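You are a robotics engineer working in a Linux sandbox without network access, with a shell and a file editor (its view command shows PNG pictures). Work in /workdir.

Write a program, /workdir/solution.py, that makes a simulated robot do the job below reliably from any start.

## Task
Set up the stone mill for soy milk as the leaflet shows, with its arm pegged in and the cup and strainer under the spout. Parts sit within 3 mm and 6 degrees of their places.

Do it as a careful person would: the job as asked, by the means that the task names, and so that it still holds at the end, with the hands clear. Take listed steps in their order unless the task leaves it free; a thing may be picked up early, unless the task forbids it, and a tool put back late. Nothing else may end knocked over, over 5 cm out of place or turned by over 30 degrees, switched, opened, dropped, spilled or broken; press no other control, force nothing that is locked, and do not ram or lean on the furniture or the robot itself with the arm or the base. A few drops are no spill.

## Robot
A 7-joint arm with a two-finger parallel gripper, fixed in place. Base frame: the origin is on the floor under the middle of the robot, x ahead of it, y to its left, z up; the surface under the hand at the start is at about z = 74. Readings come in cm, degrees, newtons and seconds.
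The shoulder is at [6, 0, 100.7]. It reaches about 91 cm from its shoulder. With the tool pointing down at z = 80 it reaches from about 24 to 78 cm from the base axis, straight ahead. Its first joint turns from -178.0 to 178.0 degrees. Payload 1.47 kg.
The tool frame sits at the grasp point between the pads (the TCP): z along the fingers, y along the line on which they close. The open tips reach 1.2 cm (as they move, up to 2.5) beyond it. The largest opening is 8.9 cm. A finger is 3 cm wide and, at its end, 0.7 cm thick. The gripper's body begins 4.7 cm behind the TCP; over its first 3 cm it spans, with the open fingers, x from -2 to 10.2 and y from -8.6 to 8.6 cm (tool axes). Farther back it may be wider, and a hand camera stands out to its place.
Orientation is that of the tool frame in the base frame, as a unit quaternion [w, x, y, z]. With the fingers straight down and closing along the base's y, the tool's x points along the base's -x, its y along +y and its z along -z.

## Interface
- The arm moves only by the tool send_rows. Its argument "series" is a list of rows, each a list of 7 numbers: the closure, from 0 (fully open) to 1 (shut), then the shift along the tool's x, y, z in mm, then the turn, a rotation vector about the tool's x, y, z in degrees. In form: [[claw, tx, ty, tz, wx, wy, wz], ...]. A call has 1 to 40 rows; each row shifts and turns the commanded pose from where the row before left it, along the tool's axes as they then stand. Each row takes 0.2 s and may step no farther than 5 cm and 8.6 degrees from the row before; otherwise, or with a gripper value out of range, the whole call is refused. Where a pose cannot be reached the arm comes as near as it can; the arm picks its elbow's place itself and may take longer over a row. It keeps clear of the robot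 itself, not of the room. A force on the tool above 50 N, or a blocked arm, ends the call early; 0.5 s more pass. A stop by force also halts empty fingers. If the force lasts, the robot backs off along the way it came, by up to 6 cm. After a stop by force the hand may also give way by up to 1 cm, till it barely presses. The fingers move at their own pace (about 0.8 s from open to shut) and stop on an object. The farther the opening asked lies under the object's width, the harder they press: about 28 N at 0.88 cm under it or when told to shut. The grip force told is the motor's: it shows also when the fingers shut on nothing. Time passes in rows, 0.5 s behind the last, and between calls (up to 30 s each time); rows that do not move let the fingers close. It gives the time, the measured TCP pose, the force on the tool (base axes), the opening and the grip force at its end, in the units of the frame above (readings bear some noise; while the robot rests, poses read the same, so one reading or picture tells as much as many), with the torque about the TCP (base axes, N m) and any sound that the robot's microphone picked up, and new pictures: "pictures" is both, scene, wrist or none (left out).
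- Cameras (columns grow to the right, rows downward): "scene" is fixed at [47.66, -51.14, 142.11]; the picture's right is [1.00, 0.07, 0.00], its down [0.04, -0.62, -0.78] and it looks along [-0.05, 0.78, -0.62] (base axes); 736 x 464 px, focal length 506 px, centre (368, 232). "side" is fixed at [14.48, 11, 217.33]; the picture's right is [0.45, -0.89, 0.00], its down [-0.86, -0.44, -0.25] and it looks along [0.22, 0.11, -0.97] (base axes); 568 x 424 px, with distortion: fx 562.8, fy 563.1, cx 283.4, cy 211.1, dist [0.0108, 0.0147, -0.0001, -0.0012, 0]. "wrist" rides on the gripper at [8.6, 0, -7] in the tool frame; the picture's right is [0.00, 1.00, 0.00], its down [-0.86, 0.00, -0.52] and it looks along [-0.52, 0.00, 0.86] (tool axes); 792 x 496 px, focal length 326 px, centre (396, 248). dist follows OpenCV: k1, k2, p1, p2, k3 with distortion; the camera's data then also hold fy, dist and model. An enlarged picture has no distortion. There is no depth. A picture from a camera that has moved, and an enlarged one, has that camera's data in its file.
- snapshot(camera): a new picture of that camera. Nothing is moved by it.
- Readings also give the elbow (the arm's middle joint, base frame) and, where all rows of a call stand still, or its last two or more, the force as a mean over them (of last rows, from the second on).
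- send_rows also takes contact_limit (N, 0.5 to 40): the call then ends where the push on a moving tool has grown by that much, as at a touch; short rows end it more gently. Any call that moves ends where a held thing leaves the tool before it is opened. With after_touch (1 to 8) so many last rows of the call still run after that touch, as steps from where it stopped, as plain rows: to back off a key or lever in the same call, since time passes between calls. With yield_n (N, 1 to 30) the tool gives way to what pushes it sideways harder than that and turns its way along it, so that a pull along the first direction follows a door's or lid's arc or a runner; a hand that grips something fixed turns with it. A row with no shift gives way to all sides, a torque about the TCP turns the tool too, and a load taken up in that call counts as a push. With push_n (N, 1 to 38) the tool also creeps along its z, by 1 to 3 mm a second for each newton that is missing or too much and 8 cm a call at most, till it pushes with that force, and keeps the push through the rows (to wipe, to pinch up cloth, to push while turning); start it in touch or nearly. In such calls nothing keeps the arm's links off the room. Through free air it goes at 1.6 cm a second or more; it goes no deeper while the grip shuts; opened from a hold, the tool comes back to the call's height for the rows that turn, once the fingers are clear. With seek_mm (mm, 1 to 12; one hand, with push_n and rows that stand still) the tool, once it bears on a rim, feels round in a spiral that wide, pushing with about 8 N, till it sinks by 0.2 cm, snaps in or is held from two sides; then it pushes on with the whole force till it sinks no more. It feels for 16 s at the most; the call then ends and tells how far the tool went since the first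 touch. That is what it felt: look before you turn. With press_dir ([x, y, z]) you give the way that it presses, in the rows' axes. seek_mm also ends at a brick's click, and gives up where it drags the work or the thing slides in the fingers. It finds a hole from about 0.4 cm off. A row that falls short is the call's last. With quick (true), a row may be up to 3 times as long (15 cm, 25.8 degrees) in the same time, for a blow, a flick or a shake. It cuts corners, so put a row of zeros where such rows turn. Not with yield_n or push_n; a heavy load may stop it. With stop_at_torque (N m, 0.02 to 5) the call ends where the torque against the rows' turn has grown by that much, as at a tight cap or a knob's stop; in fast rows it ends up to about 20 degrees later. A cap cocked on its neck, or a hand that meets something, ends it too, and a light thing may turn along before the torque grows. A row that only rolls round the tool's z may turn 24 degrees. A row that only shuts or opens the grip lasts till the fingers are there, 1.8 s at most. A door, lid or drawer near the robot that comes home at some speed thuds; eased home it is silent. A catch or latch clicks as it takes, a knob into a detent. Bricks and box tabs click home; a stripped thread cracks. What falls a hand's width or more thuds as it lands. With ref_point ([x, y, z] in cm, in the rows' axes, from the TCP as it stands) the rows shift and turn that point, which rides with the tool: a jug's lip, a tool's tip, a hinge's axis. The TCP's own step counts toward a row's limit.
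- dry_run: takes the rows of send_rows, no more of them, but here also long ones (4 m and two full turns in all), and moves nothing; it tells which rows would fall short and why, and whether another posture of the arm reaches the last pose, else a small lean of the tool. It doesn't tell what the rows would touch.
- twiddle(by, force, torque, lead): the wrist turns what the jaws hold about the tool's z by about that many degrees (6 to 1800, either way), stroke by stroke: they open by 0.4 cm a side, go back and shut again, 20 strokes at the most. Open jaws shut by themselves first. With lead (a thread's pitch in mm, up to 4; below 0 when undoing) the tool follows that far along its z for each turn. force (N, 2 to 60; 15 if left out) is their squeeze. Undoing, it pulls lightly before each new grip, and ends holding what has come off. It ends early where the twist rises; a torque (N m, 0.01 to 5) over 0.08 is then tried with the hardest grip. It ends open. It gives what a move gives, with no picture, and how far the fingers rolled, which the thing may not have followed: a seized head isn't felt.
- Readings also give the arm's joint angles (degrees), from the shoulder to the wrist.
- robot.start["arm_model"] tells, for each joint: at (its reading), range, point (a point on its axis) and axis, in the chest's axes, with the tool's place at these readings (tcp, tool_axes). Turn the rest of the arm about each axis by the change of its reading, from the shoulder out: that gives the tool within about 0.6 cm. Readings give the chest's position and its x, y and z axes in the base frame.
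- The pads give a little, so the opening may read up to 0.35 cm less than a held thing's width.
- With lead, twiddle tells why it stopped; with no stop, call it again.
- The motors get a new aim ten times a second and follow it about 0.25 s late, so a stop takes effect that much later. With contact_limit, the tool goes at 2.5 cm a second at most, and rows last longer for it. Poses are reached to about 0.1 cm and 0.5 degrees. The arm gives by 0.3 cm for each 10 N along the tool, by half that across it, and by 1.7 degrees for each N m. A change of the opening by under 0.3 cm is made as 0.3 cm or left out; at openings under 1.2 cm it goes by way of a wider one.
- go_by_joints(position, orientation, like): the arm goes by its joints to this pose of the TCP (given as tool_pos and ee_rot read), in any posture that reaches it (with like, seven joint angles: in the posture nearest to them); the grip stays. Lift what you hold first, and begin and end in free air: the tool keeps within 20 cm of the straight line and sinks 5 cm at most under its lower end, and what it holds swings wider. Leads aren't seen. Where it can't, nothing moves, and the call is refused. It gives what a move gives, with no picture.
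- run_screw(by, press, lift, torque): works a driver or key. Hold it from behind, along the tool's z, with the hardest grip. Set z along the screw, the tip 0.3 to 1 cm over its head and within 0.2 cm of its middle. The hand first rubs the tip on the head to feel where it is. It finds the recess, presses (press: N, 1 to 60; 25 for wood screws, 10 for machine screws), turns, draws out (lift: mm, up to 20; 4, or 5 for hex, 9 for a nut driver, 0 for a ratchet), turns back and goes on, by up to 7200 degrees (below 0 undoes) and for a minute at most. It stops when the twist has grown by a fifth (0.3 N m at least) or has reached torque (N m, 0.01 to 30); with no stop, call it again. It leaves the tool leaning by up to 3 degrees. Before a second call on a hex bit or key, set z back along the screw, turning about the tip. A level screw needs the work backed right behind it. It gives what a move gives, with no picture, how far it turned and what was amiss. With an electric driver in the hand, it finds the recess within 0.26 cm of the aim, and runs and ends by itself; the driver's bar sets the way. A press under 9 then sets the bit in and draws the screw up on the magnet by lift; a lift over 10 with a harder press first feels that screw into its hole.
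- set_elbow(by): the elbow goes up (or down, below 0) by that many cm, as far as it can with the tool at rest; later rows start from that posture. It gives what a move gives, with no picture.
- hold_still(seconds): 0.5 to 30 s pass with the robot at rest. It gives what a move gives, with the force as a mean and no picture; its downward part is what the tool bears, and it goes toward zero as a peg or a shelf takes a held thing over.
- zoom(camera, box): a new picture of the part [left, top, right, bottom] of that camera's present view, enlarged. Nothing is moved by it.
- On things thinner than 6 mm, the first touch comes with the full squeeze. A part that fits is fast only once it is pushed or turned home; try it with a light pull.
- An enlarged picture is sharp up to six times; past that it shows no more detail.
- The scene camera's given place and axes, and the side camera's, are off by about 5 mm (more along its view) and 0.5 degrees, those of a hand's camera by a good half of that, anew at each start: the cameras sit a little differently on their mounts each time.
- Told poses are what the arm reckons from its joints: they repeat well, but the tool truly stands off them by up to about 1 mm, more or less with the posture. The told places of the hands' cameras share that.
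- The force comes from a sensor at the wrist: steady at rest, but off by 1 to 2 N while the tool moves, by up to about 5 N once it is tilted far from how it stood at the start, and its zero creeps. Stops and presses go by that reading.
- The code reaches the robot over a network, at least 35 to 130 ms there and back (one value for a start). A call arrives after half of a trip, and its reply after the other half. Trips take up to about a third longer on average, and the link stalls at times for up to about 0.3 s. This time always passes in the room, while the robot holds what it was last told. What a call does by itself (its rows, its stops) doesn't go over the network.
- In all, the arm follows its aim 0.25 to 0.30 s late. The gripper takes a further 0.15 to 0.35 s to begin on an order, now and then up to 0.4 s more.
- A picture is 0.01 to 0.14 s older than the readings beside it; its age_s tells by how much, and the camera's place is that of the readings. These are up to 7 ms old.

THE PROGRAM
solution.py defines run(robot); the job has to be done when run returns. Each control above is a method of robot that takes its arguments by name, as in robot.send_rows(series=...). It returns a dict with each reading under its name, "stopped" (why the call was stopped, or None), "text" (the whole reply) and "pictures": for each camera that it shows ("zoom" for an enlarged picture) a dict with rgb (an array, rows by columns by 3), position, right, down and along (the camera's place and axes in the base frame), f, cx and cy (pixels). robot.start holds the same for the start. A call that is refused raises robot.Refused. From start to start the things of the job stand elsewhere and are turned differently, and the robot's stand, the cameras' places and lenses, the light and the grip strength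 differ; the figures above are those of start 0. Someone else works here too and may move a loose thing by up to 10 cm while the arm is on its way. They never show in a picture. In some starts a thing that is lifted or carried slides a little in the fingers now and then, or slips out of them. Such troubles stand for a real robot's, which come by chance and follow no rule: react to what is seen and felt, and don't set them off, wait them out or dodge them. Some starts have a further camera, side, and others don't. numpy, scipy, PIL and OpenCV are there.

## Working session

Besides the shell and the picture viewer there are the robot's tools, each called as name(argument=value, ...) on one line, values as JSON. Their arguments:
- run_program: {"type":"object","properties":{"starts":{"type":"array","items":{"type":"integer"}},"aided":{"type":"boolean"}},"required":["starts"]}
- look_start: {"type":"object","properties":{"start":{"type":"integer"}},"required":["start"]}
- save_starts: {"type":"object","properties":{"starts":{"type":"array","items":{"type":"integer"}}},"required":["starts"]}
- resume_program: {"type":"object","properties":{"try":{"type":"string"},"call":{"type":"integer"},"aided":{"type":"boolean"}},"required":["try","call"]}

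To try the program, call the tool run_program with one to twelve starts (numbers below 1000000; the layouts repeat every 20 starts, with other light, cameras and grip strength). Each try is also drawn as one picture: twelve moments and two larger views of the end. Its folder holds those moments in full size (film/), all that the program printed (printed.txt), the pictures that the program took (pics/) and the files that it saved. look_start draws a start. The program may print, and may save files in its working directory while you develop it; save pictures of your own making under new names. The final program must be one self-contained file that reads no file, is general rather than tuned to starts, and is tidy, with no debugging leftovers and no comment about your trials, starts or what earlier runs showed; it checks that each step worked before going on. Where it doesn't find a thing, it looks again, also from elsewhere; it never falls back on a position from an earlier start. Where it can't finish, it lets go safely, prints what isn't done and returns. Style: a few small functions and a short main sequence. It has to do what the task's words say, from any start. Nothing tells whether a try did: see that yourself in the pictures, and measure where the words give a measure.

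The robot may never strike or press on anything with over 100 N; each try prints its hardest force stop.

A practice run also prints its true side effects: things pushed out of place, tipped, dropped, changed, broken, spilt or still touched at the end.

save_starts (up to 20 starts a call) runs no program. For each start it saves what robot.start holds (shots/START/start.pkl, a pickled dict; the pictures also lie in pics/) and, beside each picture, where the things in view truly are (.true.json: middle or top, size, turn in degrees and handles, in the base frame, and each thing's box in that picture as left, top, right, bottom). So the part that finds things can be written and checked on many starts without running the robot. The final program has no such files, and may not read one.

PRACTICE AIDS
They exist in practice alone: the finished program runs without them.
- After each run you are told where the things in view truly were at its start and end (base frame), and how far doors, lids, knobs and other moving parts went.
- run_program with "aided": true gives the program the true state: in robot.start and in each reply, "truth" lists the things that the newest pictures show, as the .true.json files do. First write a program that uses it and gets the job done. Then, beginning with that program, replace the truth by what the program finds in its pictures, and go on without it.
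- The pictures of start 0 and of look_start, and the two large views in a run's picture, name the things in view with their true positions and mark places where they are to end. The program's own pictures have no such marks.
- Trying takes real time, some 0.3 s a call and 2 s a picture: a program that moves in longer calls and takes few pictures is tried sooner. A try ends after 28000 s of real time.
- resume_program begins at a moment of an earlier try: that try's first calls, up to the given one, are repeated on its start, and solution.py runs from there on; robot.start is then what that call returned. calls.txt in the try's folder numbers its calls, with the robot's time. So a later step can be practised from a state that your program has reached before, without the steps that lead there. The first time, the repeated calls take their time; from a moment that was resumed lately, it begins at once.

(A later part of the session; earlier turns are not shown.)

```bash
cd /workdir && cat src/e_arm.py src/f_plan.py src/g_rig.py
```

```text
# ---------------------------------------------------------------- the arm's joints

class Arm:
    """Kinematics for planning; every method takes many postures (in radians) at once."""

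    def __init__(self, start):
        model = start["arm_model"]
        chest = pose(start["chest position"], np.transpose(start["chest axes"]))
        self.at = np.radians(model["at"])
        self.low, self.high = np.radians(model["range"]).T
        self.low[5] = 0  # The wrist bends one way only, so that it never flips with a load.
        self.points, self.axes = apply(chest, model["point"]), unit(model["axis"] @ chest[:3, :3].T)
        self.tool = chest @ pose(model["tcp"], Rotation.from_matrix(np.transpose(model["tool_axes"])).as_matrix())
        self.shoulder = self.points[0]

    def chain(self, postures):
        """The joints' points and axes, and the tool's pose."""
        T = np.tile(np.eye(4), (len(postures), 1, 1))
        points, axes = [], []
        for point, axis, change in zip(self.points, self.axes, (postures - self.at).T):
            points.append(T[:, :3, :3] @ point + T[:, :3, 3])
            axes.append(T[:, :3, :3] @ axis)
            joint = np.tile(np.eye(4), (len(postures), 1, 1))
            joint[:, :3, :3] = Rotation.from_rotvec(np.outer(change, axis)).as_matrix()
            joint[:, :3, 3] = point - joint[:, :3, :3] @ point
            T = T @ joint
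        return np.stack(points, 1), np.stack(axes, 1), T @ self.tool

    def links(self, postures):
        """Points along the middle of the arm, from the elbow to the hand."""
        points, _, tool = self.chain(postures)
        ends = np.concatenate([points[:, [3, 5]], apply(tool, [(0, 0, -25), (0, 0, -21)])], 1)
        return np.concatenate([ends[:, :-1] + share * np.diff(ends, axis=1) for share in np.linspace(0, 1, 6)], 1)

    def solve(self, targets, postures, rounds=30):
        """Postures near the given ones that reach the targets with the elbow up, and how awkward each is."""
        for left in range(rounds, -1, -1):
            points, axes, tool = self.chain(postures)
            miss = np.c_[(targets[:, :3, 3] - tool[:, :3, 3]) / 30,
                         Rotation.from_matrix(targets[:, :3, :3] @ tool[:, :3, :3].transpose(0, 2, 1)).as_rotvec()]
            J = np.concatenate([np.cross(axes, tool[:, None, :3, 3] - points) / 30, axes], 2).transpose(0, 2, 1)
            if left:
                inverted = np.linalg.solve(J @ J.transpose(0, 2, 1) + 1e-3 * np.eye(6), J).transpose(0, 2, 1)
                ease = np.clip(postures, self.low + 0.5, self.high - 0.5) - postures
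                ease[:, 2] -= 0.3 * postures[:, 2]
                ease *= 0.5 * (left > 6)
                step = ease + (inverted @ (miss - (J @ ease[..., None])[..., 0])[..., None])[..., 0]
                step /= np.maximum(1, abs(step).max(1, keepdims=True) / 0.5)
                postures = np.clip(postures + step, self.low + 0.1, self.high - 0.1)
        room = np.minimum(postures - self.low, self.high - postures).min(1)
        agility = np.linalg.svd(J, compute_uv=False)[:, -1]
        awkward = (np.interp(room, (0.1, 0.2, 0.45), (3, 1, 0)) + 12 * np.maximum(0.2 - agility, 0) + 0.5 * postures[:, 2] ** 2
                   + 2 * np.maximum(abs(postures[:, 4]) - 1.8, 0) + 3 * np.maximum(-0.5 - postures[:, 1], 0))
        return postures, np.where(abs(miss).max(1) < 0.003, awkward, np.inf)

    def reach(self, targets, near):
        """The best posture for each target and its cost, which counts the way from the posture near."""
        wrists = [(twist, bend, roll) for twist, bend in ((0, 1.2), (1.5, 1), (-1.5, 1)) for roll in (-1.7, 1.7)]
        headings = np.arctan2(*(targets[:, :2, 3] - self.shoulder[:2]).T[::-1])
        seeds = np.array([(heading, 0.3, 0, 1.8, *wrist) for heading in headings for wrist in wrists])
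        found, cost = self.solve(np.repeat(targets, len(wrists), 0), seeds)
        cost = (cost + 0.08 * abs(found - near).sum(1)).reshape(len(targets), -1)
        return found[cost.argmin(1) + len(wrists) * np.arange(len(targets))], cost.min(1)


# ---------------------------------------------------------------- planning

Grasp = namedtuple("Grasp", "cost tool width gap", defaults=[0.8])


class Relief:
    """The heights of everything in the room, with the wall behind the table and the cabinet at its left end."""
    CELL, CORNER = 0.15, np.array([-75, -100])

    def __init__(self, table, bodies, floor=TABLE):
        self.back, self.grown = inverse(table), {}
        self.heights = np.full((1100, 1000), floor, np.float32)
        left, rear = self.cells(apply(table, (1 - TABLE_SIZE[0] / 2, TABLE_SIZE[1] / 2 - 1, 0)))
        if bodies:
            self.heights[:left], self.heights[:, rear:] = 300, 300
        for body in bodies:
            points = apply(body.pose, np.vstack([body.shape.skin, body.shape.creases])[:, :3])
            np.maximum.at(self.heights, self.cells(points), points[:, 2])

    def cells(self, points):
        flat = (points @ self.back[:2, :3].T + (self.back[:2, 3] - self.CORNER)) / self.CELL
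        return tuple(np.clip(flat[..., k].astype(np.int32), 0, self.heights.shape[k] - 1) for k in (0, 1))

    def top(self, points, margin):
        """The height of the highest thing within the margin of each point."""
        if margin not in self.grown:
            size = 2 * round(margin / self.CELL) + 1
            kernel = cv2.getStructuringElement(cv2.MORPH_ELLIPSE if 0.3 < margin < 3 else cv2.MORPH_RECT, (size, size))
            self.grown[margin] = cv2.dilate(self.heights, kernel)
        return self.grown[margin][self.cells(points)]

    def rise(self, points, margin):
        """How far each set of points must rise to keep the margin."""
        return (self.top(points, margin) - points[..., 2]).max(-1) + 0.8 * margin

    def hand_rise(self, tools, width, limit, margins=(0.13, 0.6)):
        """How far each tool pose must rise to keep the margins of fingers and hand, exact up to the limit."""
        rise = np.full(len(tools), -np.inf)
        for stride in 9, 1:
            for points, margin in zip(hand_points(round(min(width, 8.8), 1)), margins):
                fair = rise <= limit
                if fair.any():
                    rise[fair] = np.maximum(rise[fair], self.rise(apply(tools[fair], points[::stride]), margin))
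        return rise


def pinches(shape, turned):
    """The ways in which the pads can take the shape with the tool turned like this."""
    turned = pose(shape.centre * abs(turned[:3, 1])) @ turned
    x, y, z, _, facing, _ = moved(inverse(turned), shape.skin).T
    pace, found = max(0.25, shape.radius / 10), []
    for middle in spread([x.min() - 1], [x.max() + 1], 1.3 * pace)[:, 0]:
        for tip in np.arange(z.min() + 0.45, min(z.min() + 5, z.max() + 0.7), 0.6 * pace):
            half = abs(y[(abs(x - middle) < 1.7) & (z < tip + 0.1)]).max(initial=0)
            touch = (abs(x - middle) < 1.45) & (tip - 3.5 < z) & (z < tip - 0.2) & (y < 0.05 - half) & (facing < -0.97)
            if touch.sum() > 2 and half < 3.8:
                centre = np.array([x[touch].mean(), 0, z[touch].mean()])
                extent = np.hypot(np.ptp(x[touch]), np.ptp(z[touch])) + shape.step
                lever = np.linalg.norm(apply(turned, centre) - shape.centre)
                inset = min(1.5 - abs(centre[0] - middle), tip - 0.15 - centre[2])
                cost = 1 / extent + 0.1 * lever + 0.2 / inset + 0.05 * abs(tip - 1.3 - centre[2])
                found.append(Grasp(cost, turned @ shift(middle, 0, tip - tip_reach(2 * half)), round(2 * half, 1)))
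    return found


@lru_cache(None)
def grasps(name):
    """The grasps of a part, as tool poses in its frame, in groups of one orientation."""
    leans = [turn(Y, 180 + lean) for lean in range(-165 if name in ("arm", "spout") else 0, 181, 15)]
    edgewise = [ON_EDGE @ lean for lean in leans] if name == "arm" else [ON_EDGE] * (name in PINS)
    groups = [sorted(pinches(SHAPES[name], turned), key=lambda grasp: grasp.cost) for turned in leans + edgewise]
    groups = [[grasp._replace(tool=spin @ grasp.tool @ roll) for grasp in group] for group in groups if group
              for roll in (np.eye(4), turn(Z, 180)) for spin in (SPINS if name == "stone" else SPINS[:1])]
    # The camera should look towards the end that goes in first, at the part's origin, rather than stand over it.
    return [[grasp._replace(cost=grasp.cost + 0.08 * max(inverse(grasp.tool)[0, 3], 0)) for grasp in group] for group in groups]


def stance_costs(arm, near, relief, tools):
    """The posture for each tool pose and its cost, which is infinite if the arm can't work there."""
    tilt = np.degrees(np.arccos(np.clip(-tools[:, 2, 2], -1, 1)))
    postures, costs, fair = np.zeros((len(tools), 7)), np.full(len(tools), np.inf), tilt < 95
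    if fair.any():
        postures[fair], costs[fair] = arm.reach(tools[fair], near)
        costs[relief.rise(arm.links(postures), 7.5) > 0] = np.inf
    return postures, costs + 0.008 * tilt + np.maximum(-tools[:, 2, 0], 0)


class Site:
    """The equivalent poses in which a part lies or is to lie; the hand may let it fall, or need room to approach."""

    def __init__(self, poses, shape, table, others, fall=0.0, approach=()):
        self.poses, self.fall, self.relief = poses, fall, Relief(table, others)
        self.checks = [(self.relief, np.eye(4), 0), (self.relief, np.eye(4), 2),
                       (Relief(table, [Body(shape, poses[0])]), np.eye(4), 2)]
        self.checks += [(self.relief, offset, 0) for offset in approach]

    def rise(self, tools, grasp):
        """How far the hand must stay above the tool poses to shut and open there."""
        rise = np.zeros(len(tools))
        for relief, offset, gaps in self.checks:
            fair = rise <= self.fall
            if fair.any():
                width = grasp.width + gaps * grasp.gap
                rise[fair] = np.maximum(rise[fair], relief.hand_rise(offset @ tools[fair], width, self.fall))
        return rise

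    def costs(self, grasp, among):
        """The cost of the lack of room for the hand, at the poses that are among the given ones."""
        tools, rise = self.poses @ grasp.tool, np.full(len(self.poses), np.inf)
        rise[among] = self.rise(tools[among], grasp)
        fair = rise <= self.fall
        tight = self.relief.hand_rise(tools[fair], grasp.width + 2 * grasp.gap, 1.2, (0.45, 1.5))
        rise[fair], rise[~fair] = rise[fair] + 0.5 * np.clip(tight, 0, 1.2), np.inf
        return rise


def plan_grasp(name, sites, arm, near, noise):
    """The cheapest grasp that serves at all the sites: its cost, itself, and the pose picked at each site."""
    groups = [([stance_costs(arm, near, site.relief, site.poses @ group[0].tool)[1] + noise(len(site.poses))
                for site in sites], group) for group in grasps(name)
              if all((site.poses @ group[0].tool)[:, 2, 2].min() < 0.08 for site in sites)]
    best = 30, None, None
    for stances, group in sorted(groups, key=lambda pair: sum(map(min, pair[0]))):
        for grasp in group + [grasp._replace(cost=grasp.cost + 0.5, gap=0.45) for grasp in group]:
            total, picked = grasp.cost + sum(map(min, stances)), []
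            for site, stance in zip(sites, stances):
                if total < best[0]:
                    costs = stance - stance.min()
                    costs += site.costs(grasp, total + costs < best[0])
                    total += costs.min()
                    picked.append(site.poses[costs.argmin()])
            if total < best[0]:
                best = total, grasp, picked
    return best


# ---------------------------------------------------------------- the robot and what it knows

class Trouble(Exception):
    """A step did not go as planned."""


class Rig:
    """The robot, with the poses of its tool given in the frame that its wrist camera tells."""

    def __init__(self, robot):
        self.robot, self.reading, self.arm = robot, robot.start, Arm(robot.start)
        self.claw, self.bias, self.mounting, self.white = 0.0, np.eye(4), np.eye(4), (0, 0)
        self.table, self.things, self.mounted, self.luck = np.eye(4), {}, set(), 0.0
        self.held, self.held_name, self.grasp, self.taken_from = None, None, None, None
        self.random = np.random.default_rng(0)

    def told(self):
        w, x, y, z = self.reading["ee_rot"]
        return pose(self.reading["tool_pos"], Rotation.from_quat([x, y, z, w]).as_matrix())

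    def tool(self):
        return self.told() @ self.bias

    def posture(self):
        return np.radians(self.reading["joint angles"])

    def others(self, *names):
        return [body for name, body in self.things.items() if name not in names]

    def noise(self, count):
        """Added to costs, so that a step that has failed is tried another way."""
        return self.luck * self.random.random(count)

    def note(self, reading):
        """Takes in a reply; says whether its call ran to the end, and raises if the fingers have lost their load."""
        self.reading = self.robot.hold_still(seconds=0.5) if self.held and reading["stopped"] else reading
        if self.held and self.reading["grip_width"] < 0.3:
            fallen = shift(z=TABLE + 3 - self.tool()[2, 3]) @ self.tool() @ self.held.pose
            self.things[self.held_name], self.held = Body(self.held.shape, fallen), None
            raise Trouble("it has slipped out")
        return not reading["stopped"]

    def send(self, steps, **options):
        """Runs steps (cm, radians, in the tool's axes); says whether they all ran."""
        rows = [[self.claw, *map(float, 10 * step[:3]), *map(float, np.degrees(step[3:]))] for step in steps]
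        return all(self.note(self.robot.send_rows(series=rows[k:k + 40], **options)) for k in range(0, len(rows), 40))

    def follow(self, poses, **options):
        return self.send([as_step(inverse(a) @ b) for a, b in zip(poses, poses[1:])], **options)

    def glide(self, target, pace=1.5, **options):
        """Goes straight to the target, at most pace cm to a row."""
        whole = as_step(inverse(self.tool()) @ target)
        count = int(max(np.linalg.norm(whole[:3]) / pace, np.linalg.norm(whole[3:]) / 0.07)) + 1
        return self.follow([small_move(whole * k / count) for k in range(count + 1)], **options)

    def grip(self, width):
        self.claw = float(np.clip(1 - width / OPENING, 0, 1))
        self.send([np.zeros(6)])

    def swing(self, posture):
        """Goes to a posture by the joints, or along the same way by rows if that is refused."""
        tools = self.arm.chain(np.linspace(self.posture(), posture, 41))[2]
        x, y, z, w = Rotation.from_matrix(tools[-1, :3, :3]).as_quat().tolist()
        try:
            arrived = self.note(self.robot.go_by_joints(position=tools[-1, :3, 3].tolist(), orientation=[w, x, y, z],
                                                        like=np.degrees(posture).tolist()))
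        except self.robot.Refused:
            arrived = self.follow(tools)
        if not arrived:
            raise Trouble("the arm was stopped on its way")

    def picture(self, centre, radius):
        """A wrist picture of what lies within the radius of the centre."""
        self.note(self.robot.hold_still(seconds=0.5))
        lens, size = self.robot.start["pictures"]["wrist"], np.array([792, 496])
        p = apply(inverse(self.tool() @ MOUNT @ self.mounting), centre)
        depth = max(p[2], 1)
        half = size / 2 * np.clip(lens["f"] * radius * np.linalg.norm(p) / depth ** 2 / 248, 0.2, 1)
        middle = np.clip((lens["cx"], lens["cy"]) + lens["f"] * p[:2] / depth, half, size - half)
        box = np.clip([middle - half, middle + half], 0, size).ravel().tolist()
        picture = self.robot.zoom(camera="wrist", box=box)["pictures"]["zoom"]
        view = View(picture, self.mounting, self.reading["grip_width"], self.white)
        view.hand += [Body(self.held.shape, view.tool @ self.held.pose)] if self.held else []
        self.bias = inverse(self.told()) @ view.tool
        return view


def clearance_rise(rig, relief, tools, margins=(1.5, 2.5)):
    """How far each tool pose must rise for the hand and its load to travel."""
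    rise = relief.hand_rise(tools, rig.reading["grip_width"], np.inf, margins)
    if rig.held:
        rise = np.maximum(rise, relief.rise(apply(tools @ rig.held.pose, rig.held.shape.creases[::3, :3]), margins[0]))
    return rise


def relief_of(rig):
    """The room as far as it is known; till then, whatever stands on the table is taken to be tall."""
    return Relief(rig.table, rig.others()) if "leaflet" in rig.things else Relief(rig.table, [], TALLEST)


def route_to(rig, relief, goal):
    """The lowest series of postures by which the arm gets to the goal posture clear of everything."""
    ends = np.array([rig.posture(), goal])
    tools = rig.arm.chain(ends)[2]
    outward = (tools[:, :3, 3] - rig.arm.shoulder) * (1, 1, 0)
    for drift, level in product((0, (outward - 45 * unit(outward)) / 60), (0, 3, 6, 10, 15, 20, 27, 35)):
        raised, lifts = tools.copy(), np.maximum(tools[:, 2, 3].min() + level - tools[:, 2, 3], 0)
        raised[:, :3, 3] += lifts[:, None] * (Z - drift)
        corners = [ends[0], *rig.arm.solve(raised, ends, 6)[0][lifts > 0], goal]
        legs = [(a, b, abs(b - a).max()) for a, b in zip(corners, corners[1:])]
        path = np.vstack([np.linspace(a, b, int(span / 0.015) + 2) for a, b, span in legs])
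        hand = clearance_rise(rig, relief, rig.arm.chain(path)[2], (1.05, 1.8))
        if max(hand.max(), relief.rise(rig.arm.links(path), 7.5).max()) < 0:
            return [posture for a, b, span in legs for posture in np.linspace(a, b, int(span / 0.9) + 2)[1:]]
    raise Trouble("no free way")


def lift_clear(rig, relief):
    rise = clearance_rise(rig, relief, rig.tool()[None])[0]
    if rise > 0:
        rig.glide(shift(z=min(rise + 0.5, 2)) @ rig.tool(), 0.5)
    if rise > 1.5:
        rig.glide(shift(z=min(rise - 1.5, 25)) @ rig.tool())


def travel(rig, target):
    """Takes the tool up out of wherever it is, across, and down to the target."""
    relief = relief_of(rig)
    lift_clear(rig, relief)
    above = shift(z=np.clip(clearance_rise(rig, relief, target[None])[0] + 0.5, 0, 25)) @ target
    posture = rig.arm.reach(target[None], rig.posture())[0]
    for posture in route_to(rig, relief, rig.arm.solve(above[None], posture, 6)[0][0]):
        rig.swing(posture)
    if above[2, 3] > target[2, 3] + 0.1 and not rig.glide(target, contact_limit=8):
        raise Trouble("the way down is blocked")
```

```bash
cd /workdir && cat src/h_look.py
```

```text
# ---------------------------------------------------------------- looking

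def look_at(rig, centre, radius, distance, before=(), name=None, slants=(15, 35)):
    """Takes a picture of a place, or of the named thing there, from a side unlike the views before."""
    relief = relief_of(rig)
    cameras = np.array([pose(centre) @ turn(Z, side) @ turn(Y, slant) @ turn(Z, roll) @ turn(X, 180) @ shift(z=-distance)
                        for side, slant, roll in product(range(0, 360, 45), slants, range(0, 360, 45))]) @ turn(X, -12)
    tools = cameras @ inverse(MOUNT)
    tools = tools[clearance_rise(rig, relief, tools) < -0.5]
    costs = stance_costs(rig.arm, rig.posture(), relief, tools)[1] + rig.noise(len(tools))
    points = rig.things[name].skin()[:, :3] if name else centre + circle(radius / 2, 0, 1)[:, :3]
    for k in np.flatnonzero(np.isfinite(costs)):
        camera = tools[k] @ MOUNT
        hidden = [body.hides(points[::len(points) // 20 + 1], camera[:3, 3]) for body in rig.others(name)]
        costs[k] += 4 * np.any(hidden, 0).mean()
        for view in before:
            costs[k] += 0.04 * max(55 - angle(view.eye - centre, camera[:3, 3] - centre), 0)
            costs[k] += 0.015 * max(85 - angle(view.camera[:3, 0], camera[:3, 0]), 0)
    for k in np.argsort(costs)[:min(6, np.isfinite(costs).sum())]:
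        try:
            travel(rig, tools[k])
            return rig.picture(centre, radius)
        except Trouble:
            continue
    raise Trouble("no place to look from")


def views_of(rig, centre, radius, distance, count, **options):
    views = []
    for _ in range(count):
        views.append(look_at(rig, centre, radius, distance, views, **options))
    return views


def glimpse_basin(rig):
    """Finds the basin from where the hand starts, or else from high up to either side."""
    view = View(rig.robot.start["pictures"]["wrist"], width=rig.reading["grip_width"])
    ahead = heading_of(rig.tool()[:3, 3] - rig.arm.shoulder)
    for side in 0, -35, 35, -70, 70, 0:
        view.white = table_white(view)
        strength, basin = find("basin", [view], [], ground_grid(view.eye, 70, 1))
        if strength > 0.9:
            return basin
        way = turn(Z, ahead + side)[:3, 0]
        view = look_at(rig, (rig.arm.shoulder + 36 * way) * (1, 1, 0) + TABLE * Z, 60, 52, slants=(0,))
    raise Trouble("the basin is not found")


def levelled(basin):
    return Body(basin.shape, shift(*basin.pose[:2, 3], TABLE) @ turn(Z, heading_of(basin.pose[:3, 0])))


def survey_room(rig):
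    """Finds the basin, calibrates the wrist camera on it, and finds the furniture round it."""
    centre = glimpse_basin(rig).centre
    wide, close = [look_at(rig, centre, 60, 48, slants=(10,))], []
    rig.white = wide[0].white = table_white(wide[0])
    for _ in range(3):
        close.append(look_at(rig, centre, 17, 37, close, slants=(22,)))
        wide.append(rig.picture(centre, 60))
    strength, basin = find("basin", wide, [], ground_grid(centre, 25, 1))
    if strength < 0.5:
        raise Trouble("the basin is not found")
    basin, mounting = calibrate(levelled(basin), close + wide)
    if edge_support(basin, close, []) < 0.35:
        raise Trouble("the basin's edges don't fit")
    rig.mounting = mounting
    rig.table, rig.things = find_furniture(basin, wide, rig.arm.shoulder)
    rig.things["basin"] = basin


def ground_round(rig, centre, reach):
    """A grid over the table round the centre, at the height of what a loose thing may rest on."""
    ground = ground_grid(centre, reach, 0.4)
    bases = [body for key, body in rig.things.items() if key not in SEATS or key in rig.mounted]
    ground[..., 2] = Relief(rig.table, bases).top(ground, 0.45)
    ground[(abs(apply(inverse(rig.table), ground)[..., :2]) > np.divide(TABLE_SIZE, 2)).any(2), 2] = -1e3
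    return ground


def survey_parts(rig, names, centre):
    """Looks over the part of the table round the centre for the named parts, large ones first."""
    views = views_of(rig, centre, 24, 42, 2, slants=(12, 24))
    for name in sorted(names, key=lambda key: -len(SHAPES[key].skin) * SHAPES[key].step ** 2):
        strength, body = find(name, views, rig.others(name), ground_round(rig, centre, 28))
        if strength > SURE:
            rig.things[name] = body


def presence(body, views, others):
    """Up to 1: how well the part of the body that should show has its colours."""
    likes = [0.0]
    for view in views:
        skin, paint = body.skin()[::3], body.shape.paint[::3]
        seen = (unit(view.eye - skin[:, :3]) * skin[:, 3:]).sum(1) > 0.3
        seen[seen] = view.shows(skin[seen, :3], [body, *others])
        if seen.any():
            chroma = view.chroma(view.project(skin[seen, :3])[None])[0]
            likes += list(np.choose(paint[seen], [likeness(chroma, colour) for colour in body.shape.colours]))
    return np.mean(likes)


def borne_out(body, views, others):
    edges = edge_support(body, views, others, power=0)
    return edges > 0.5 or edges > 0.25 and edges + presence(body, views, others) > 0.6


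def in_sight(body, view, others):
    return len(view.visible_edges(body, others)) > 0.08 * len(body.shape.creases)


def seat_of(rig, name):
    """The pose in which the part sits on its bearer: the arm, with either face up, or a thing that stands level."""
    bearer = rig.things[SEATS[name].on]
    if name == "handle":
        return bearer.pose @ turn(X, 180 * (bearer.pose[2, 2] < 0)) @ SEATS[name].pose
    return bearer.turned(align(bearer.pose[:3, 2], Z)).pose @ SEATS[name].pose


def misfit(rig, name):
    """How far (cm, degrees) a part is from its seat, whichever of its like sides is up."""
    body, seat = rig.things[name], seat_of(rig, name)
    tilt, turned = (angle(body.pose[:3, axis], seat[:3, axis]) for axis in (2, 0))
    if name in ("pivot", "arm"):
        tilt = min(tilt, 180 - tilt)
    return np.linalg.norm(body.centre - apply(seat, body.shape.centre)), max(tilt, turned * (name not in ROUND))


def swivel_of(rig):
    """By how many degrees the mill's arm, held or not, points past the way that the leaflet shows."""
    arm = rig.things["arm"].pose if "arm" in rig.things else rig.tool() @ rig.held.pose
    return heading_of(apply(inverse(seat_of(rig, "stone")) @ arm, (8.2, 0, 0)))


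def is_seated(rig, name):
    gap, degrees = misfit(rig, name)
    if name == "arm" and apply(inverse(seat_of(rig, name)), rig.things[name].pose[:3, 3])[0] > 0.15:
        return False
    if name == "handle" and abs(swivel_of(rig)) > 1.1:
        return False
    return gap < 0.28 and degrees < (10 if name == "stone" else 5)


def follow_arm(rig):
    """An arm with its tip in the stone tells how far that has been turned."""
    stone = rig.things["stone"]
    hole = apply(stone.back @ rig.things["arm"].pose, (1.9, 0, 0))
    if np.hypot(*hole[:2]) < 6.2 and abs(hole[2] - 2.085) < 0.4 and abs(heading_of(hole)) > 3:
        rig.things["stone"] = Body(stone.shape, stone.pose @ turn(Z, heading_of(hole)))


def refit_bearer(rig, name, views):
    """Measures anew the thing that bears the named part; says whether it is where it was, as far as it shows."""
    on = SEATS[name].on
    if not any(in_sight(rig.things[on], view, rig.others(on)) for view in views):
        return True
    doubt = 0.1, 0.1, 0.05, 0.002, 0.002, 0.002 if on == "basin" else 0.02
    body = fit(rig.things[on], views, rig.others(on), (0.3, 0.2, 0.1, 0.07, 0.05, 0.03), doubt)
    there = borne_out(body, views, rig.others(on))
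    if there:
        rig.things[on] = body
    return there


def inspect(rig, name):
    """Measures a thing closely from two sides, starting from where it is thought to be; says whether it is there."""
    body, others = rig.things[name], rig.others(name)
    mounted = name in SEATS and SEATS[name].on in rig.things and misfit(rig, name)[0] < 2
    radius = max(body.shape.radius + 2, 6 * mounted)
    views = views_of(rig, body.centre, radius, 17 + 1.2 * body.shape.radius, 2, name=name)
    body = polish(name, best_fit([body], views, others), views, others)[1]
    if not borne_out(body, views, others):
        strength, body = find(name, views, others, ground_round(rig, rig.things[name].centre, 6))
        if strength < SURE:
            return False
    rig.things[name] = body
    if name == "arm" and "stone" in rig.mounted:
        follow_arm(rig)
    if mounted:
        refit_bearer(rig, name, views)
    return True


def locate(rig, name):
    """Finds a part: where it was last seen, round that place, on its mat, then all over the table."""
    areas = [rig.things[mat].centre for mat, names in HOMES.items() if name in names]
    areas += list(apply(rig.table, [(x, y, 0) for y in (-18, 10) for x in (0, -36, 36)]))
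    if name in rig.things:
        if inspect(rig, name):
            return
        areas.insert(0, rig.things.pop(name).centre)
    for centre in areas:
        survey_parts(rig, [name], centre)
        if name in rig.things and inspect(rig, name):
            return
        rig.things.pop(name, None)
    raise Trouble("it is not found")


def follow_basin(rig, views):
    """Looks whether the basin stands where it did; if not, finds it, and moves what is mounted along with it."""
    old, others = rig.things["basin"], rig.others("basin")
    basin = fit(best_heading(old, views, others), views, others, (0.3, 0.2, 0.1, 0.07, 0.05), LEVEL)
    if not borne_out(basin, views, others):
        strength, basin = find("basin", views, [], ground_grid(old.centre, 20, 1))
        if strength < 0.6:
            raise Trouble("the basin is not found")
        basin = fit(levelled(basin), views, [], (0.5, 0.3, 0.2, 0.1), LEVEL)
        basin = fit(best_heading(basin, views, []), views, [], (0.2, 0.1, 0.07, 0.05), LEVEL)
    if (abs(as_step(old.back @ basin.pose)) > (0.2, 0.2, 1, 1, 1, 0.01)).any():
        for name in "basin", *rig.mounted:
            rig.things[name] = Body(SHAPES[name], basin.pose @ old.back @ rig.things[name].pose)


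def survey_mill(rig):
    """Looks over the mill, and unlists the mounted parts that don't show in their seats."""
    views = views_of(rig, rig.things["basin"].centre, 24, 42, 3)
    follow_basin(rig, views)
    for name in [name for name in SEATS if name in rig.mounted and COVERS.get(name) not in rig.mounted]:
        others = rig.others(name)
        body = fit(rig.things[name], views, others, (0.3, 0.2, 0.1, 0.07, 0.05), NEAR)
        rig.things[name] = spun_to_holes(body, views, others)[1] if name == "stone" else body
        if not (borne_out(rig.things[name], views, others) and is_seated(rig, name)):
            rig.mounted.remove(name)
```

```bash
cd /workdir && cat src/i_work.py
```

```text
# ---------------------------------------------------------------- handling parts

def nosing(inside, lift=0.0, pitch=0.0):
    """The mill's arm in the frame of its seat, with its tip so far inside the socket, raised, and nose up."""
    return shift(SEATS["arm"].depth - inside, 0, lift) @ turn(Y, pitch)


def site_at(rig, name, T, seated=False, ignoring=()):
    """The site of a part at a pose, or at its seat."""
    if name in ROUND and abs(T[2, 2]) < 0.999:
        T = T @ turn(Z, heading_of(T[2, :3]))
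    approach = [T @ nosing(0, -0.2, 10) @ inverse(T)] if seated and name == "arm" else []
    return Site(T @ SYMMETRIES[name], SHAPES[name], rig.table, rig.others(name, *ignoring), SEATS[name].fall * seated, approach)


def plan(rig, name, *sites):
    return plan_grasp(name, sites, rig.arm, rig.posture(), rig.noise)


def take_hold(rig, name, grasp, lying):
    """Shuts the fingers on the part that lies at this pose, after a last look at it."""
    body, others = Body(SHAPES[name], lying), rig.others(name)
    rig.grip(grasp.width + 2 * grasp.gap)
    travel(rig, shift(z=4) @ lying @ grasp.tool)
    view = rig.picture(body.centre, body.shape.radius + 1.5)
    seen = fit(body, [view], others, (0.3, 0.2, 0.1, 0.05), (0.05, 0.05, 0.05, 0.005, 0.005, 0.005))
    if not borne_out(seen, [view], others) or np.linalg.norm(seen.centre - body.centre) > 0.35:
        raise Trouble("it has moved")
    tool = seen.pose @ grasp.tool
    for height, pace in (1.5, 0.5), (0.5, 0.2), (0, 0.1):
        if not rig.glide(shift(z=height) @ tool, pace, contact_limit=4) and rig.tool()[2, 3] > tool[2, 3] + 0.2:
            raise Trouble("the fingers met something")
    rig.grip(0)
    if not -0.55 < rig.reading["grip_width"] - grasp.width < 0.4:
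        rig.grip(grasp.width + 2 * grasp.gap)
        raise Trouble("the grip is not as wide as it should be")
    rig.held, rig.held_name, rig.grasp, rig.taken_from = Body(body.shape, inverse(grasp.tool)), name, grasp, seen.pose
    del rig.things[name]


def let_go(rig):
    rig.things[rig.held_name] = Body(rig.held.shape, rig.tool() @ rig.held.pose)
    rig.held = None
    rig.grip(rig.grasp.width + 2 * rig.grasp.gap)
    rig.glide(shift(z=3) @ rig.tool(), 0.6)


def slid_pose(body, view, others):
    """The best-supported of the poses to which a part may have slid or swung between the pads, after its support."""
    held = inverse(view.tool) @ body.pose
    slid = [fit(Body(body.shape, view.tool @ shift(x, 0, z) @ turn(Y, degrees) @ held), [view], others, (0.35, 0.2))
            for x, z, degrees in product((-1.4, -0.7, 0, 0.7, 1.4), (-0.7, 0, 0.7, 1.4), range(-30, 31, 15))]
    return best_fit(sorted(slid, key=lambda rival: -edge_support(rival, [view], others, 0.1))[:6], [view], others)


def measure_held(rig):
    """Measures how the part sits in the fingers."""
    view = rig.picture(apply(rig.tool(), rig.held.centre), rig.held.shape.radius + 1.5)
    first, others = view.hand.pop(), rig.others()
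    if not in_sight(first, view, others):
        return
    body = fit(first, [view], others, (0.3, 0.2, 0.15, 0.1, 0.07, 0.05, 0.03), NEAR)
    if edge_support(body, [view], others, power=0) < 0.7:
        strength, rival = slid_pose(first, view, others)
        if strength > support(body, [view], others) + 0.04 + 0.08 * np.linalg.norm(rival.centre - body.centre):
            body = fit(rival, [view], others, (0.05, 0.03), NEAR)
    if not borne_out(body, [view], others):
        raise Trouble("it has slipped")
    rig.held = Body(body.shape, inverse(view.tool) @ body.pose)


def lower_in(rig, goal, depth, slack):
    """Lowers the tool to the goal, feeling round for the hole if the part meets its rim; says whether it got in."""
    for short in 0.5, 0.2:
        rig.glide(shift(z=depth + short) @ goal, 0.1, contact_limit=5)
    rig.glide(shift(z=-slack) @ goal, 0.1, contact_limit=4)
    if rig.tool()[2, 3] > goal[2, 3] + 0.25:
        rig.send([np.zeros(6)] * 3, push_n=8, seek_mm=3, press_dir=(-rig.tool()[2, :3]).tolist())
    return rig.tool()[2, 3] < goal[2, 3] + 0.3


def slide_in(rig, seat, tool_at):
    """Noses the arm into its socket, lowers it onto the floor, levels it and slides it home; says whether it got in."""
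    def tip():
        """How far inside the socket, and how high, the tip is."""
        x, _, z = apply(inverse(seat) @ rig.tool(), rig.held.pose[:3, 3])
        return SEATS["arm"].depth - x, z

    rig.glide(tool_at(nosing(-0.3, 0.3, 10)), 0.1, contact_limit=5)
    rig.glide(tool_at(nosing(0.3, 0.3, 10)), 0.04, contact_limit=2.5)
    rig.glide(tool_at(nosing(tip()[0], -0.2, 10)), 0.04, contact_limit=2.5)
    floor = tip()[1] - 0.04
    for inside, lift, pitch in (0.5, floor, 5), (0.9, floor, 0), (2.3, floor / 2, 0), (SEATS["arm"].depth + 0.15, 0, 0):
        rig.glide(tool_at(nosing(inside, lift, pitch)), 0.07, contact_limit=5)
        if tip()[0] < inside - 0.35:
            rig.glide(pose((tip()[0] + 1) * seat[:3, 0]) @ rig.tool(), 0.2)
            return False
    return True


def square_up(rig):
    """With the mill's arm or its handle in the fingers, turns the stone till the arm points as the leaflet shows."""
    stone = rig.things["stone"]
    swivel = stone.pose @ turn(Z, -swivel_of(rig)) @ stone.back
    rig.glide(swivel @ rig.tool(), 0.1, contact_limit=10)
    for name in {"stone", "arm", "peg"} & rig.mounted:
        rig.things[name] = Body(SHAPES[name], swivel @ rig.things[name].pose)


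def insert(rig, name, site, goal):
    """Brings the held part to its seat, turned as at the goal, lines it up by sight and feels it in."""
    def tool_at(offset):
        return seat_of(rig, name) @ offset @ spin @ rig.held.back

    spin, depth = inverse(seat_of(rig, name)) @ goal, SEATS[name].depth
    far, near = (nosing(-gap, 0.3 + gap / 2, 10) if name == "arm" else shift(z=depth + gap) for gap in (1.5, 0.8))
    travel(rig, tool_at(far))
    for _ in range(3):
        measure_held(rig)
        if not refit_bearer(rig, name, [rig.picture(goal[:3, 3], 9 if SEATS[name].on == "basin" else 6)]):
            raise Trouble("its seat has moved")
        rig.glide(tool_at(near), 0.3, contact_limit=5)
        measure_held(rig)
        fall = min(site.rise(tool_at(np.eye(4))[None], rig.grasp)[0], site.fall)
        if (slide_in(rig, seat_of(rig, name), tool_at) if name == "arm" else
                lower_in(rig, tool_at(shift(z=fall)), depth - fall, 0 if fall else 0.3)):
            if name in ("arm", "handle"):
                square_up(rig)
            return let_go(rig)
        rig.glide(tool_at(far), 0.3)
    raise Trouble("it does not go in")


def parking_poses(rig, name):
    """Poses on free, flat spots at an easy reach, in which the part rests as it is best taken from."""
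    shape, relief = SHAPES[name], Relief(rig.table, rig.others(name))
    spots = apply(rig.table, np.mgrid[-48:49:3, -31:20:3, :1].reshape(3, -1).T)
    spots[:, 2] = relief.top(spots, 0.45)
    rims = spots[:, None] + circle(shape.radius + 1, 0, 1)[:, :3]
    flat = (abs(relief.top(rims, 0.45) - spots[:, 2:]).max(1) < 0.1) & (spots[:, 2] < TABLE + 1.5)
    crowding = sum(np.minimum(relief.top(spots, margin) - spots[:, 2], 6) for margin in (4, 7.5, 11))
    costs = crowding + abs(np.linalg.norm((spots - rig.arm.shoulder)[:, :2], axis=1) - 48) / 4 + 3 * rig.noise(len(spots))
    costs[~flat | (np.linalg.norm(spots - rig.things[name].centre, axis=1) < 7)] = np.inf
    for _ in range(3):
        spot = spots[costs.argmin()]
        costs[np.linalg.norm(spots - spot, axis=1) < 10] = np.inf
        inward = turn(Z, heading_of(rig.arm.shoulder - spot))
        lying = [inward @ turn(Z, side) @ turn(Y, 90) for side in (0, 70)]
        for turned in lying if name in PINS else [inward, turn(Z, 90) @ inward] + lying[1:] * (name != "arm"):
            turned = turned @ pose(-shape.centre)
            yield pose(spot + (0.1 - apply(turned, shape.creases[:, :3])[:, 2].min()) * Z) @ turned


def set_down(rig, T):
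    """Lowers the held part to this pose, or till it touches, and lets go."""
    travel(rig, shift(z=2) @ T @ rig.held.back)
    with suppress(Trouble):
        measure_held(rig)
    if rig.held:
        rig.glide(shift(z=1.6) @ T @ rig.held.back, 0.3, contact_limit=5)
        rig.glide(shift(z=-0.4) @ T @ rig.held.back, 0.1, contact_limit=3)
        let_go(rig)


def park(rig, name, lying, seat=None):
    """Moves a part to a free spot, from which it can go on to its seat if that is given; says whether it could."""
    options = []
    for T in parking_poses(rig, name):
        site = site_at(rig, name, T)
        cost, grasp, poses = plan(rig, name, lying, site)
        if grasp:
            options.append((cost + (plan(rig, name, site, seat)[0] if seat else 0), grasp, poses))
            if options[-1][0] < 9:
                break
    if options:
        _, grasp, (start, goal) = min(options, key=lambda option: option[0])
        take_hold(rig, name, grasp, start)
        set_down(rig, goal)
    return bool(options)


def drag(rig, name):
    """Presses the shut fingers on the part and draws it to where it has more room; says whether there was a way."""
    body, relief = rig.things[name], Relief(rig.table, rig.others(name))
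    skin = body.skin()[:, :3]
    top = skin[(skin[:, 2] - 0.2 * np.linalg.norm((skin - body.centre)[:, :2], axis=1)).argmax()]
    tools = pose(top) @ SPINS @ turn(X, 180) @ shift(-0.8, 0, -tip_reach(0))
    costs = stance_costs(rig.arm, rig.posture(), relief, tools)[1] + 2 * rig.noise(len(tools))
    for length in 0.5, 2, 4:
        drawn = skin + length * tools[:, None, :3, 0]
        costs += 3 * np.clip(relief.top(drawn, 0.45) - skin[:, 2].min(), 0, 2).mean(1)
        costs[relief.hand_rise(tools @ shift(x=length - 0.5), 0, 0.1) > 0.1] = np.inf
    if np.isfinite(costs.min()):
        rig.grip(0)
        travel(rig, shift(z=1.5) @ tools[costs.argmin()])
        rig.glide(shift(z=-0.3) @ tools[costs.argmin()], 0.08, contact_limit=2)
        rig.glide(rig.tool() @ shift(x=4), 0.2, push_n=4)
        rig.glide(shift(z=2) @ rig.tool(), 0.2)
    return np.isfinite(costs.min())


def make_room(rig, name):
    """Drags a part that the fingers can't get at into the open, or parks the loose part that is in their way."""
    body = rig.things[name]
    loose = [other for other in list(SEATS)[list(SEATS).index(name) + 1:] if other in rig.things]
    alone, crowded = (plan(rig, name, site_at(rig, name, body.pose, ignoring=gone))[1] for gone in (loose, ()))
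    if (crowded or not alone) and drag(rig, name):
        return
    for other in sorted(loose, key=lambda key: rig.things[key].distance(body.skin()[:, :3], 30).min())[:2]:
        locate(rig, other)
        if park(rig, other, site_at(rig, other, rig.things[other].pose)):
            return
    raise Trouble("the fingers can't get at it")


def adjust(rig, name):
    """Takes the arm or its handle where it sits, and moves it to where it belongs."""
    _, grasp, poses = plan(rig, name, site_at(rig, name, rig.things[name].pose))
    if not grasp:
        raise Trouble("the fingers can't get at it")
    take_hold(rig, name, grasp, poses[0])
    if name == "arm" and "peg" not in rig.mounted:
        seat = seat_of(rig, name)
        rig.glide(pose(seat[:3, 0] * (seat[:3, 0] @ (seat - poses[0])[:3, 3] - 0.1)) @ rig.tool(), 0.07, contact_limit=8)
    square_up(rig)
    let_go(rig)


def advance(rig, name):
    """Takes the part to its seat, or else to where it is more easily taken from."""
    if np.less(misfit(rig, name), {"arm": (2.6, 15), "handle": (0.28, 5)}.get(name, 0)).all():
        return adjust(rig, name)
    lying, seat = site_at(rig, name, rig.things[name].pose), site_at(rig, name, seat_of(rig, name), True)
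    cost, grasp, poses = plan(rig, name, lying, seat)
    if cost > 6 + 2 * rig.luck and plan(rig, name, lying)[1] and park(rig, name, lying, seat):
        return
    if not grasp:
        return make_room(rig, name)
    take_hold(rig, name, grasp, poses[0])
    insert(rig, name, seat, poses[1])


def recover(rig, name):
    """After a trouble: puts back what is held and, if that was not the first, looks at all that may have been moved."""
    if rig.held:
        set_down(rig, rig.taken_from)
    survey_mill(rig)
    for mat, names in HOMES.items():
        if name in names and rig.luck > 0.3:
            survey_parts(rig, set(names) - rig.mounted, rig.things[mat].centre)


def mount(rig, name):
    """Looks for the part, and lists it as mounted if it is in its seat; else moves it on."""
    locate(rig, name)
    if is_seated(rig, name):
        rig.mounted.add(name)
    else:
        advance(rig, name)


def missing(rig):
    return [name for name in SEATS if name not in rig.mounted]


def assemble(rig):
    """Works on the first part that is missing, till none is."""
    goes, step = Counter(), mount
    while missing(rig):
        name = missing(rig)[0]
        rig.luck = 0.12 * goes[name]
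        goes[name] += 1
        if goes[name] > 18:
            raise Trouble(f"the {name} could not be put in place")
        try:
            step(rig, name)
            step = mount
        except (Trouble, rig.robot.Refused):
            step = recover


def survey(rig):
    """Finds the room and the parts, with other views if it fails."""
    for attempt in range(3):
        rig.luck = attempt
        with suppress(Trouble, rig.robot.Refused):
            survey_room(rig)
            for mat in "mat", "rack":
                survey_parts(rig, HOMES[mat], rig.things[mat].centre)
            return
    raise Trouble("the mill is not found")


def stand_clear(rig):
    """Puts back what is still held and raises the hand."""
    with suppress(Trouble, rig.robot.Refused):
        if rig.held:
            set_down(rig, rig.taken_from)
    with suppress(Trouble, rig.robot.Refused):
        lift_clear(rig, relief_of(rig))


def run(robot):
    rig = Rig(robot)
    try:
        survey(rig)
        for _ in range(3):
            assemble(rig)
            survey_mill(rig)
            if not missing(rig):
                break
    except (Trouble, robot.Refused) as trouble:
        print(f"Stopped: {trouble}.")
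    stand_clear(rig)
    print(f"Not seen in place: {', '.join(missing(rig))}." if missing(rig) else "The mill is set up.")
```

```bash
cd /workdir && cat dev/ed.py dev/build.py && cat dev/trace.py 2>/dev/null | head -150; ls dev
```

```text
def sub(f,a,b):
    p='/workdir/src/'+f; s=open(p).read(); assert s.count(a)==1,(f,a,s.count(a)); open(p,'w').write(s.replace(a,b))
def put(f,name,text):
    """replace top-level function `name` by text"""
    import re
    p='/workdir/src/'+f; s=open(p).read(); a=s.index(f'\ndef {name}(')+1
    m=re.search(r'\n\n\n(?=\S)',s[a:]); b=a+m.start() if m else len(s.rstrip('\n'))
    open(p,'w').write(s[:a]+text.strip('\n')+s[b:])
import sys,glob
src=''.join(open(f).read() for f in sorted(glob.glob('/workdir/src/*.py')))
if len(sys.argv)>1:
    for f in sys.argv[1:]: src+='\n\n'+open(f'/workdir/dev/{f}.py').read()
compile(src,'solution.py','exec')
open('/workdir/solution.py','w').write(src); print(src.count('\n'),'lines')
import os,builtins,dis,types
os.makedirs('/tmp/b',exist_ok=True); os.chdir('/tmp/b'); G={}; code=compile(src,'solution.py','exec'); exec(code,G)
def walk(c):
    for i in dis.get_instructions(c):
        if i.opname=='LOAD_GLOBAL' and i.argval not in G and not hasattr(builtins,i.argval): print('UNDEFINED',i.argval,c.co_name)
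    for k in c.co_consts:
        if isinstance(k,types.CodeType): walk(k)
walk(code)
# ---- dev tracing (not part of the final program)
import time as _t, pickle as _p, traceback as _tb
_log=open('log.txt','w'); _t0=_t.time(); _R=[None]; _n=[0]; _depth=[0]; _last=[None]
def L(*a):
    print(f'{_t.time()-_t0:5.0f} c{_n[0]}'+' '*_depth[0],*a,file=_log,flush=True)
def _f(v,d=2): return '['+' '.join(f'{x:.{d}f}' for x in np.ravel(v))+']'
def _st(T): s=as_step(T); return _f(s[:3]*10,1)+'mm'+_f(np.degrees(s[3:]),1)
_SH={'stone mill basin':'basin','brass pivot':'pivot','top millstone':'stone','mill arm':'arm','locking peg':'peg','mill handle':'handle','bean hopper':'hopper','soy milk cup':'cup','pulp strainer':'strainer','bamboo spout':'spout'}
_truth={}
class _Robot:
    def __init__(s,r): s.r=r; s.start=r.start; s.Refused=r.Refused; _truth.update({_SH.get(t['name'],t['name']):t for t in r.start.get('truth') or ()})
    def __getattr__(s,k):
        def call(**kw):
            _n[0]+=1
            try: out=getattr(s.r,k)(**kw)
            except s.r.Refused as e: _n[0]-=1; L('REFUSED',k,str(e)[:200]); raise
            for t in out.get('truth') or ():
                n=_SH.get(t['name'],t['name']); o=_truth.get(n); _truth[n]=t
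                if o and n in SHAPES and n!=_R[0].held_name and (np.linalg.norm(np.subtract(o['centre'],t['centre']))>.35 or abs(o['tilt']-t['tilt'])>4): L('TRUTH MOVED',n,o['centre'],o['tilt'],'->',t['centre'],t['tilt'])
            if out.get('stopped') or 'seek_mm' in kw or any(w in out.get('text','') for w in('sound','heard','click','thud')): L('!',k,*[a for a in kw if a not in('series','like','position','orientation','press_dir')],'|',*[l[:75]+' |' for l in out['text'].split('\n') if not any(l.startswith(x) for x in('clock','tool_pos','ee_rot','joint','elbow','chest','wrist_t','grip_'))])
            return out
        return call
_View=View.__init__
def _vi(s,picture,*a,**k):
    _View(s,picture,*a,**k); s.rgb=picture['rgb']; s.pic=picture; s.call=_n[0]
View.__init__=_vi
def _save(tag,views,body,others):
    for k,v in enumerate(views):
        im=(255*(v.rgb/255.)**.7).astype(np.uint8).copy()
        for p in v.project(v.visible_edges(body,others)[:,:3]): cv2.circle(im,(int(p[0]*16),int(p[1]*16)),20,(255,0,255),-1,cv2.LINE_AA,4)
        cv2.imwrite(f'o{v.call:03d}_{tag}.jpg',im[...,::-1])
def _name(b): return [k for k,v in SHAPES.items() if v is b.shape][0]
def _wrap(name,after=None,show=lambda a:[x for x in a if isinstance(x,str)]):
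    f=globals()[name]
    def g(*a,**k):
        L(name,*show(a)); _depth[0]+=1
        try: r=f(*a,**k)
        finally: _depth[0]-=1
        if after: after(r,*a)
        return r
    globals()[name]=g
_bo=borne_out
def borne_out(body,views,others):
    r=_bo(body,views,others); n=_name(body); t=_truth.get(n)
    L('seen',n,r,f'col {presence(body,views,others):.2f} edge {edge_support(body,views,others,power=0):.2f}',_f(body.centre),f'tilt {angle(body.pose[:3,2],Z):.1f} yaw {heading_of(body.pose[:3,0]):.1f}',(f"| truth{_f(t['centre'],1)} {t['tilt']} {t['yaw']}" if t else ''))
    _save(n,views,body,others)
    _p.dump(dict(name=n,pose=body.pose,views=[(dict(v.pic,rgb=cv2.imencode('.png',v.rgb)[1]),v.hand[0].shape.width) for v in views],mounting=_R[0].mounting,white=_R[0].white,others=[(_name(b),b.pose) for b in others]),open(f'v{_n[0]:03d}_{n}.pkl','wb'))
    return r
_hs=hand_shape
def hand_shape(w): s=_hs(w); s.width=w; return s
_find=find
def find(name,*a):
    r=_find(name,*a); L('find',name,f'{r[0]:.2f}',_f(r[1].centre,1) if r[1] else None); return r
_pl=plan
def plan(rig,name,*sites):
    r=_pl(rig,name,*sites); L('plan',name,len(sites),f'{r[0]:.2f}',*((f'g {r[1].cost:.2f} w {r[1].width} gap {r[1].gap} tilt {angle((r[2][0]@r[1].tool)[:3,2],-Z):.0f} beta {angle(r[1].tool[:3,2],-Z):.0f} at',_f(r[1].tool[:3,3])) if r[1] else ())); return r
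Trouble.__init__=lambda s,m:L('TROUBLE',m)
_gl=Rig.glide
def _glide(s,target,pace=1.5,**o):
    r=_gl(s,target,pace,**o)
    if pace<.55 or not r: L('glide',r,'miss',_f((s.tool()-target)[:3,3]*10,1),_f(np.degrees(as_step(s.tool()@inverse(target))[3:]),1),'F',_f(s.reading['wrist_force'],1))
    return r
Rig.glide=_glide
_gr=Rig.grip
def _grip(s,w): _gr(s,w); L('grip',round(w,2),'->',s.reading['grip_width'],s.reading['grip_force'],'F',_f(s.reading['wrist_force'],1))
Rig.grip=_grip
_mh=measure_held
def measure_held(rig):
    a=rig.held; _mh(rig); d=rig.held.pose@a.back; L('held moved',_f((rig.held.centre-a.centre)*10,1),_f(np.degrees(as_step(d)[3:]),1),'w',rig.reading['grip_width'])
_ms=refit_bearer
def refit_bearer(rig,name,v):
    a=seat_of(rig,name); r=_ms(rig,name,v); L('seat moved',_st(inverse(a)@seat_of(rig,name))); return r
_sw=Rig.swing
def _swing(s,q):
    a=s.posture()
    try: _sw(s,q)
    except s.robot.Refused: L('  from',_f(np.degrees(a),0),'to',_f(np.degrees(q),0)); raise
    if abs(s.posture()-q).max()>.2: L('swing off: from',_f(np.degrees(a),0),'asked',_f(np.degrees(q),0),'got',_f(np.degrees(s.posture()),0))
Rig.swing=_swing
_is=is_seated
def is_seated(rig,name):
    r=_is(rig,name); g=misfit(rig,name)
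    if g[0]<3: L('seated',name,r,_f(g),f'swivel {swivel_of(rig):.2f}' if name in('arm','handle') else '',_f(apply(inverse(seat_of(rig,name)),rig.things[name].centre)-SHAPES[name].centre))
    return r
_mo=mount
_seen=set()
def mount(rig,name):
    if name in _seen: return _mo(rig,name)
    _seen.add(name); _p.dump(dict(call=_n[0],mounted=rig.mounted,claw=rig.claw,bias=rig.bias,mounting=rig.mounting,white=rig.white,table=rig.table,things={k:b.pose for k,b in rig.things.items()},lens={k:v for k,v in rig.robot.start['pictures']['wrist'].items()},start={k:rig.robot.start[k] for k in('arm_model','chest position','chest axes')}),open(f'state_{name}.pkl','wb'))
    L('=====',name); return _mo(rig,name)
for _k in('take_hold','adjust','square_up','insert','park','set_down','make_room','drag','slide_in','survey_parts','survey_mill','recover'): _wrap(_k)
_wrap('survey_room',lambda r,rig:L('mounting',_st(rig.mounting),'basin',_f(rig.things['basin'].pose[:3,3])))
_Ri=Rig.__init__
def _ri(s,r): _Ri(s,r); _R[0]=s
Rig.__init__=_ri
_run=run
def run(robot):
    try: _run(_Robot(robot))
    except Exception: L(_tb.format_exc()); print(_tb.format_exc()[-600:])
    import resource; L('end',_R[0].reading['clock'],'cpu',round(_t.process_time()),'MB',resource.getrusage(0).ru_maxrss//1000)

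def _resume(robot,path,names):
    st=_p.load(open(path,'rb')); robot=_Robot(robot); robot.start=dict(robot.start,**st['start'],pictures={'wrist':st['lens']}); _n[0]=st['call']
    rig=Rig(robot); rig.reading=robot.hold_still(seconds=.5)
    for k in('claw','bias','mounting','white','table','mounted'): setattr(rig,k,st[k])
    rig.things={k:Body(SHAPES[k],T) for k,T in st['things'].items()}
    try:
        global missing
        _m=missing; missing=lambda rig:[n for n in _m(rig) if n in names or list(SEATS).index(n)<list(SEATS).index(names[0])]
        assemble(rig)
        if names[-1]=='spout': survey_mill(rig); L(rig.mounted)
        stand_clear(rig)
    except Exception: L(_tb.format_exc()); print(_tb.format_exc()[-600:])
ba.py
both.sh
brief.sh
build.py
cal004.npy
cal004.pkl
collect_main.py
colours.pkl
colours.py
ed.py
edge_stats.py
exp.py
f.sh
fit_truth.py
gt0.pkl
gt1.pkl
gt10.pkl
gt11.pkl
gt12.pkl
gt13.pkl
gt14.pkl
gt15.pkl
gt16.pkl
gt17.pkl
gt18.pkl
gt19.pkl
gt2.pkl
gt3.pkl
gt4.pkl
gt5.pkl
gt6.pkl
gt7.pkl
gt8.pkl
gt9.pkl
held_err.py
leftmat0.pkl
leftmat1.pkl
leftmat10.pkl
leftmat11.pkl
leftmat12.pkl
leftmat13.pkl
leftmat14.pkl
leftmat15.pkl
leftmat16.pkl
leftmat17.pkl
leftmat18.pkl
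leftmat19.pkl
leftmat2.pkl
leftmat3.pkl
leftmat4.pkl
leftmat5.pkl
leftmat6.pkl
leftmat7.pkl
leftmat8.pkl
leftmat9.pkl
lg.sh
lib.py
lib0.py
measure.py
mock.py
models.py
mon.sh
mont.py
old_geometry.py
parts004.pkl
res.py
res.sh
room0.pkl
room1.pkl
room10.pkl
room11.pkl
room12.pkl
room13.pkl
room14.pkl
room15.pkl
room16.pkl
room17.pkl
room18.pkl
room19.pkl
room2.pkl
room3.pkl
room4.pkl
room5.pkl
room6.pkl
room7.pkl
room8.pkl
room9.pkl
t1.py
t2.py
t3.py
t4.py
t5.py
t6.py
t7.py
t8.py
test_basin.py
test_held.py
test_held2.py
test_parts.py
test_plan.py
test_room.py
trace.py
```

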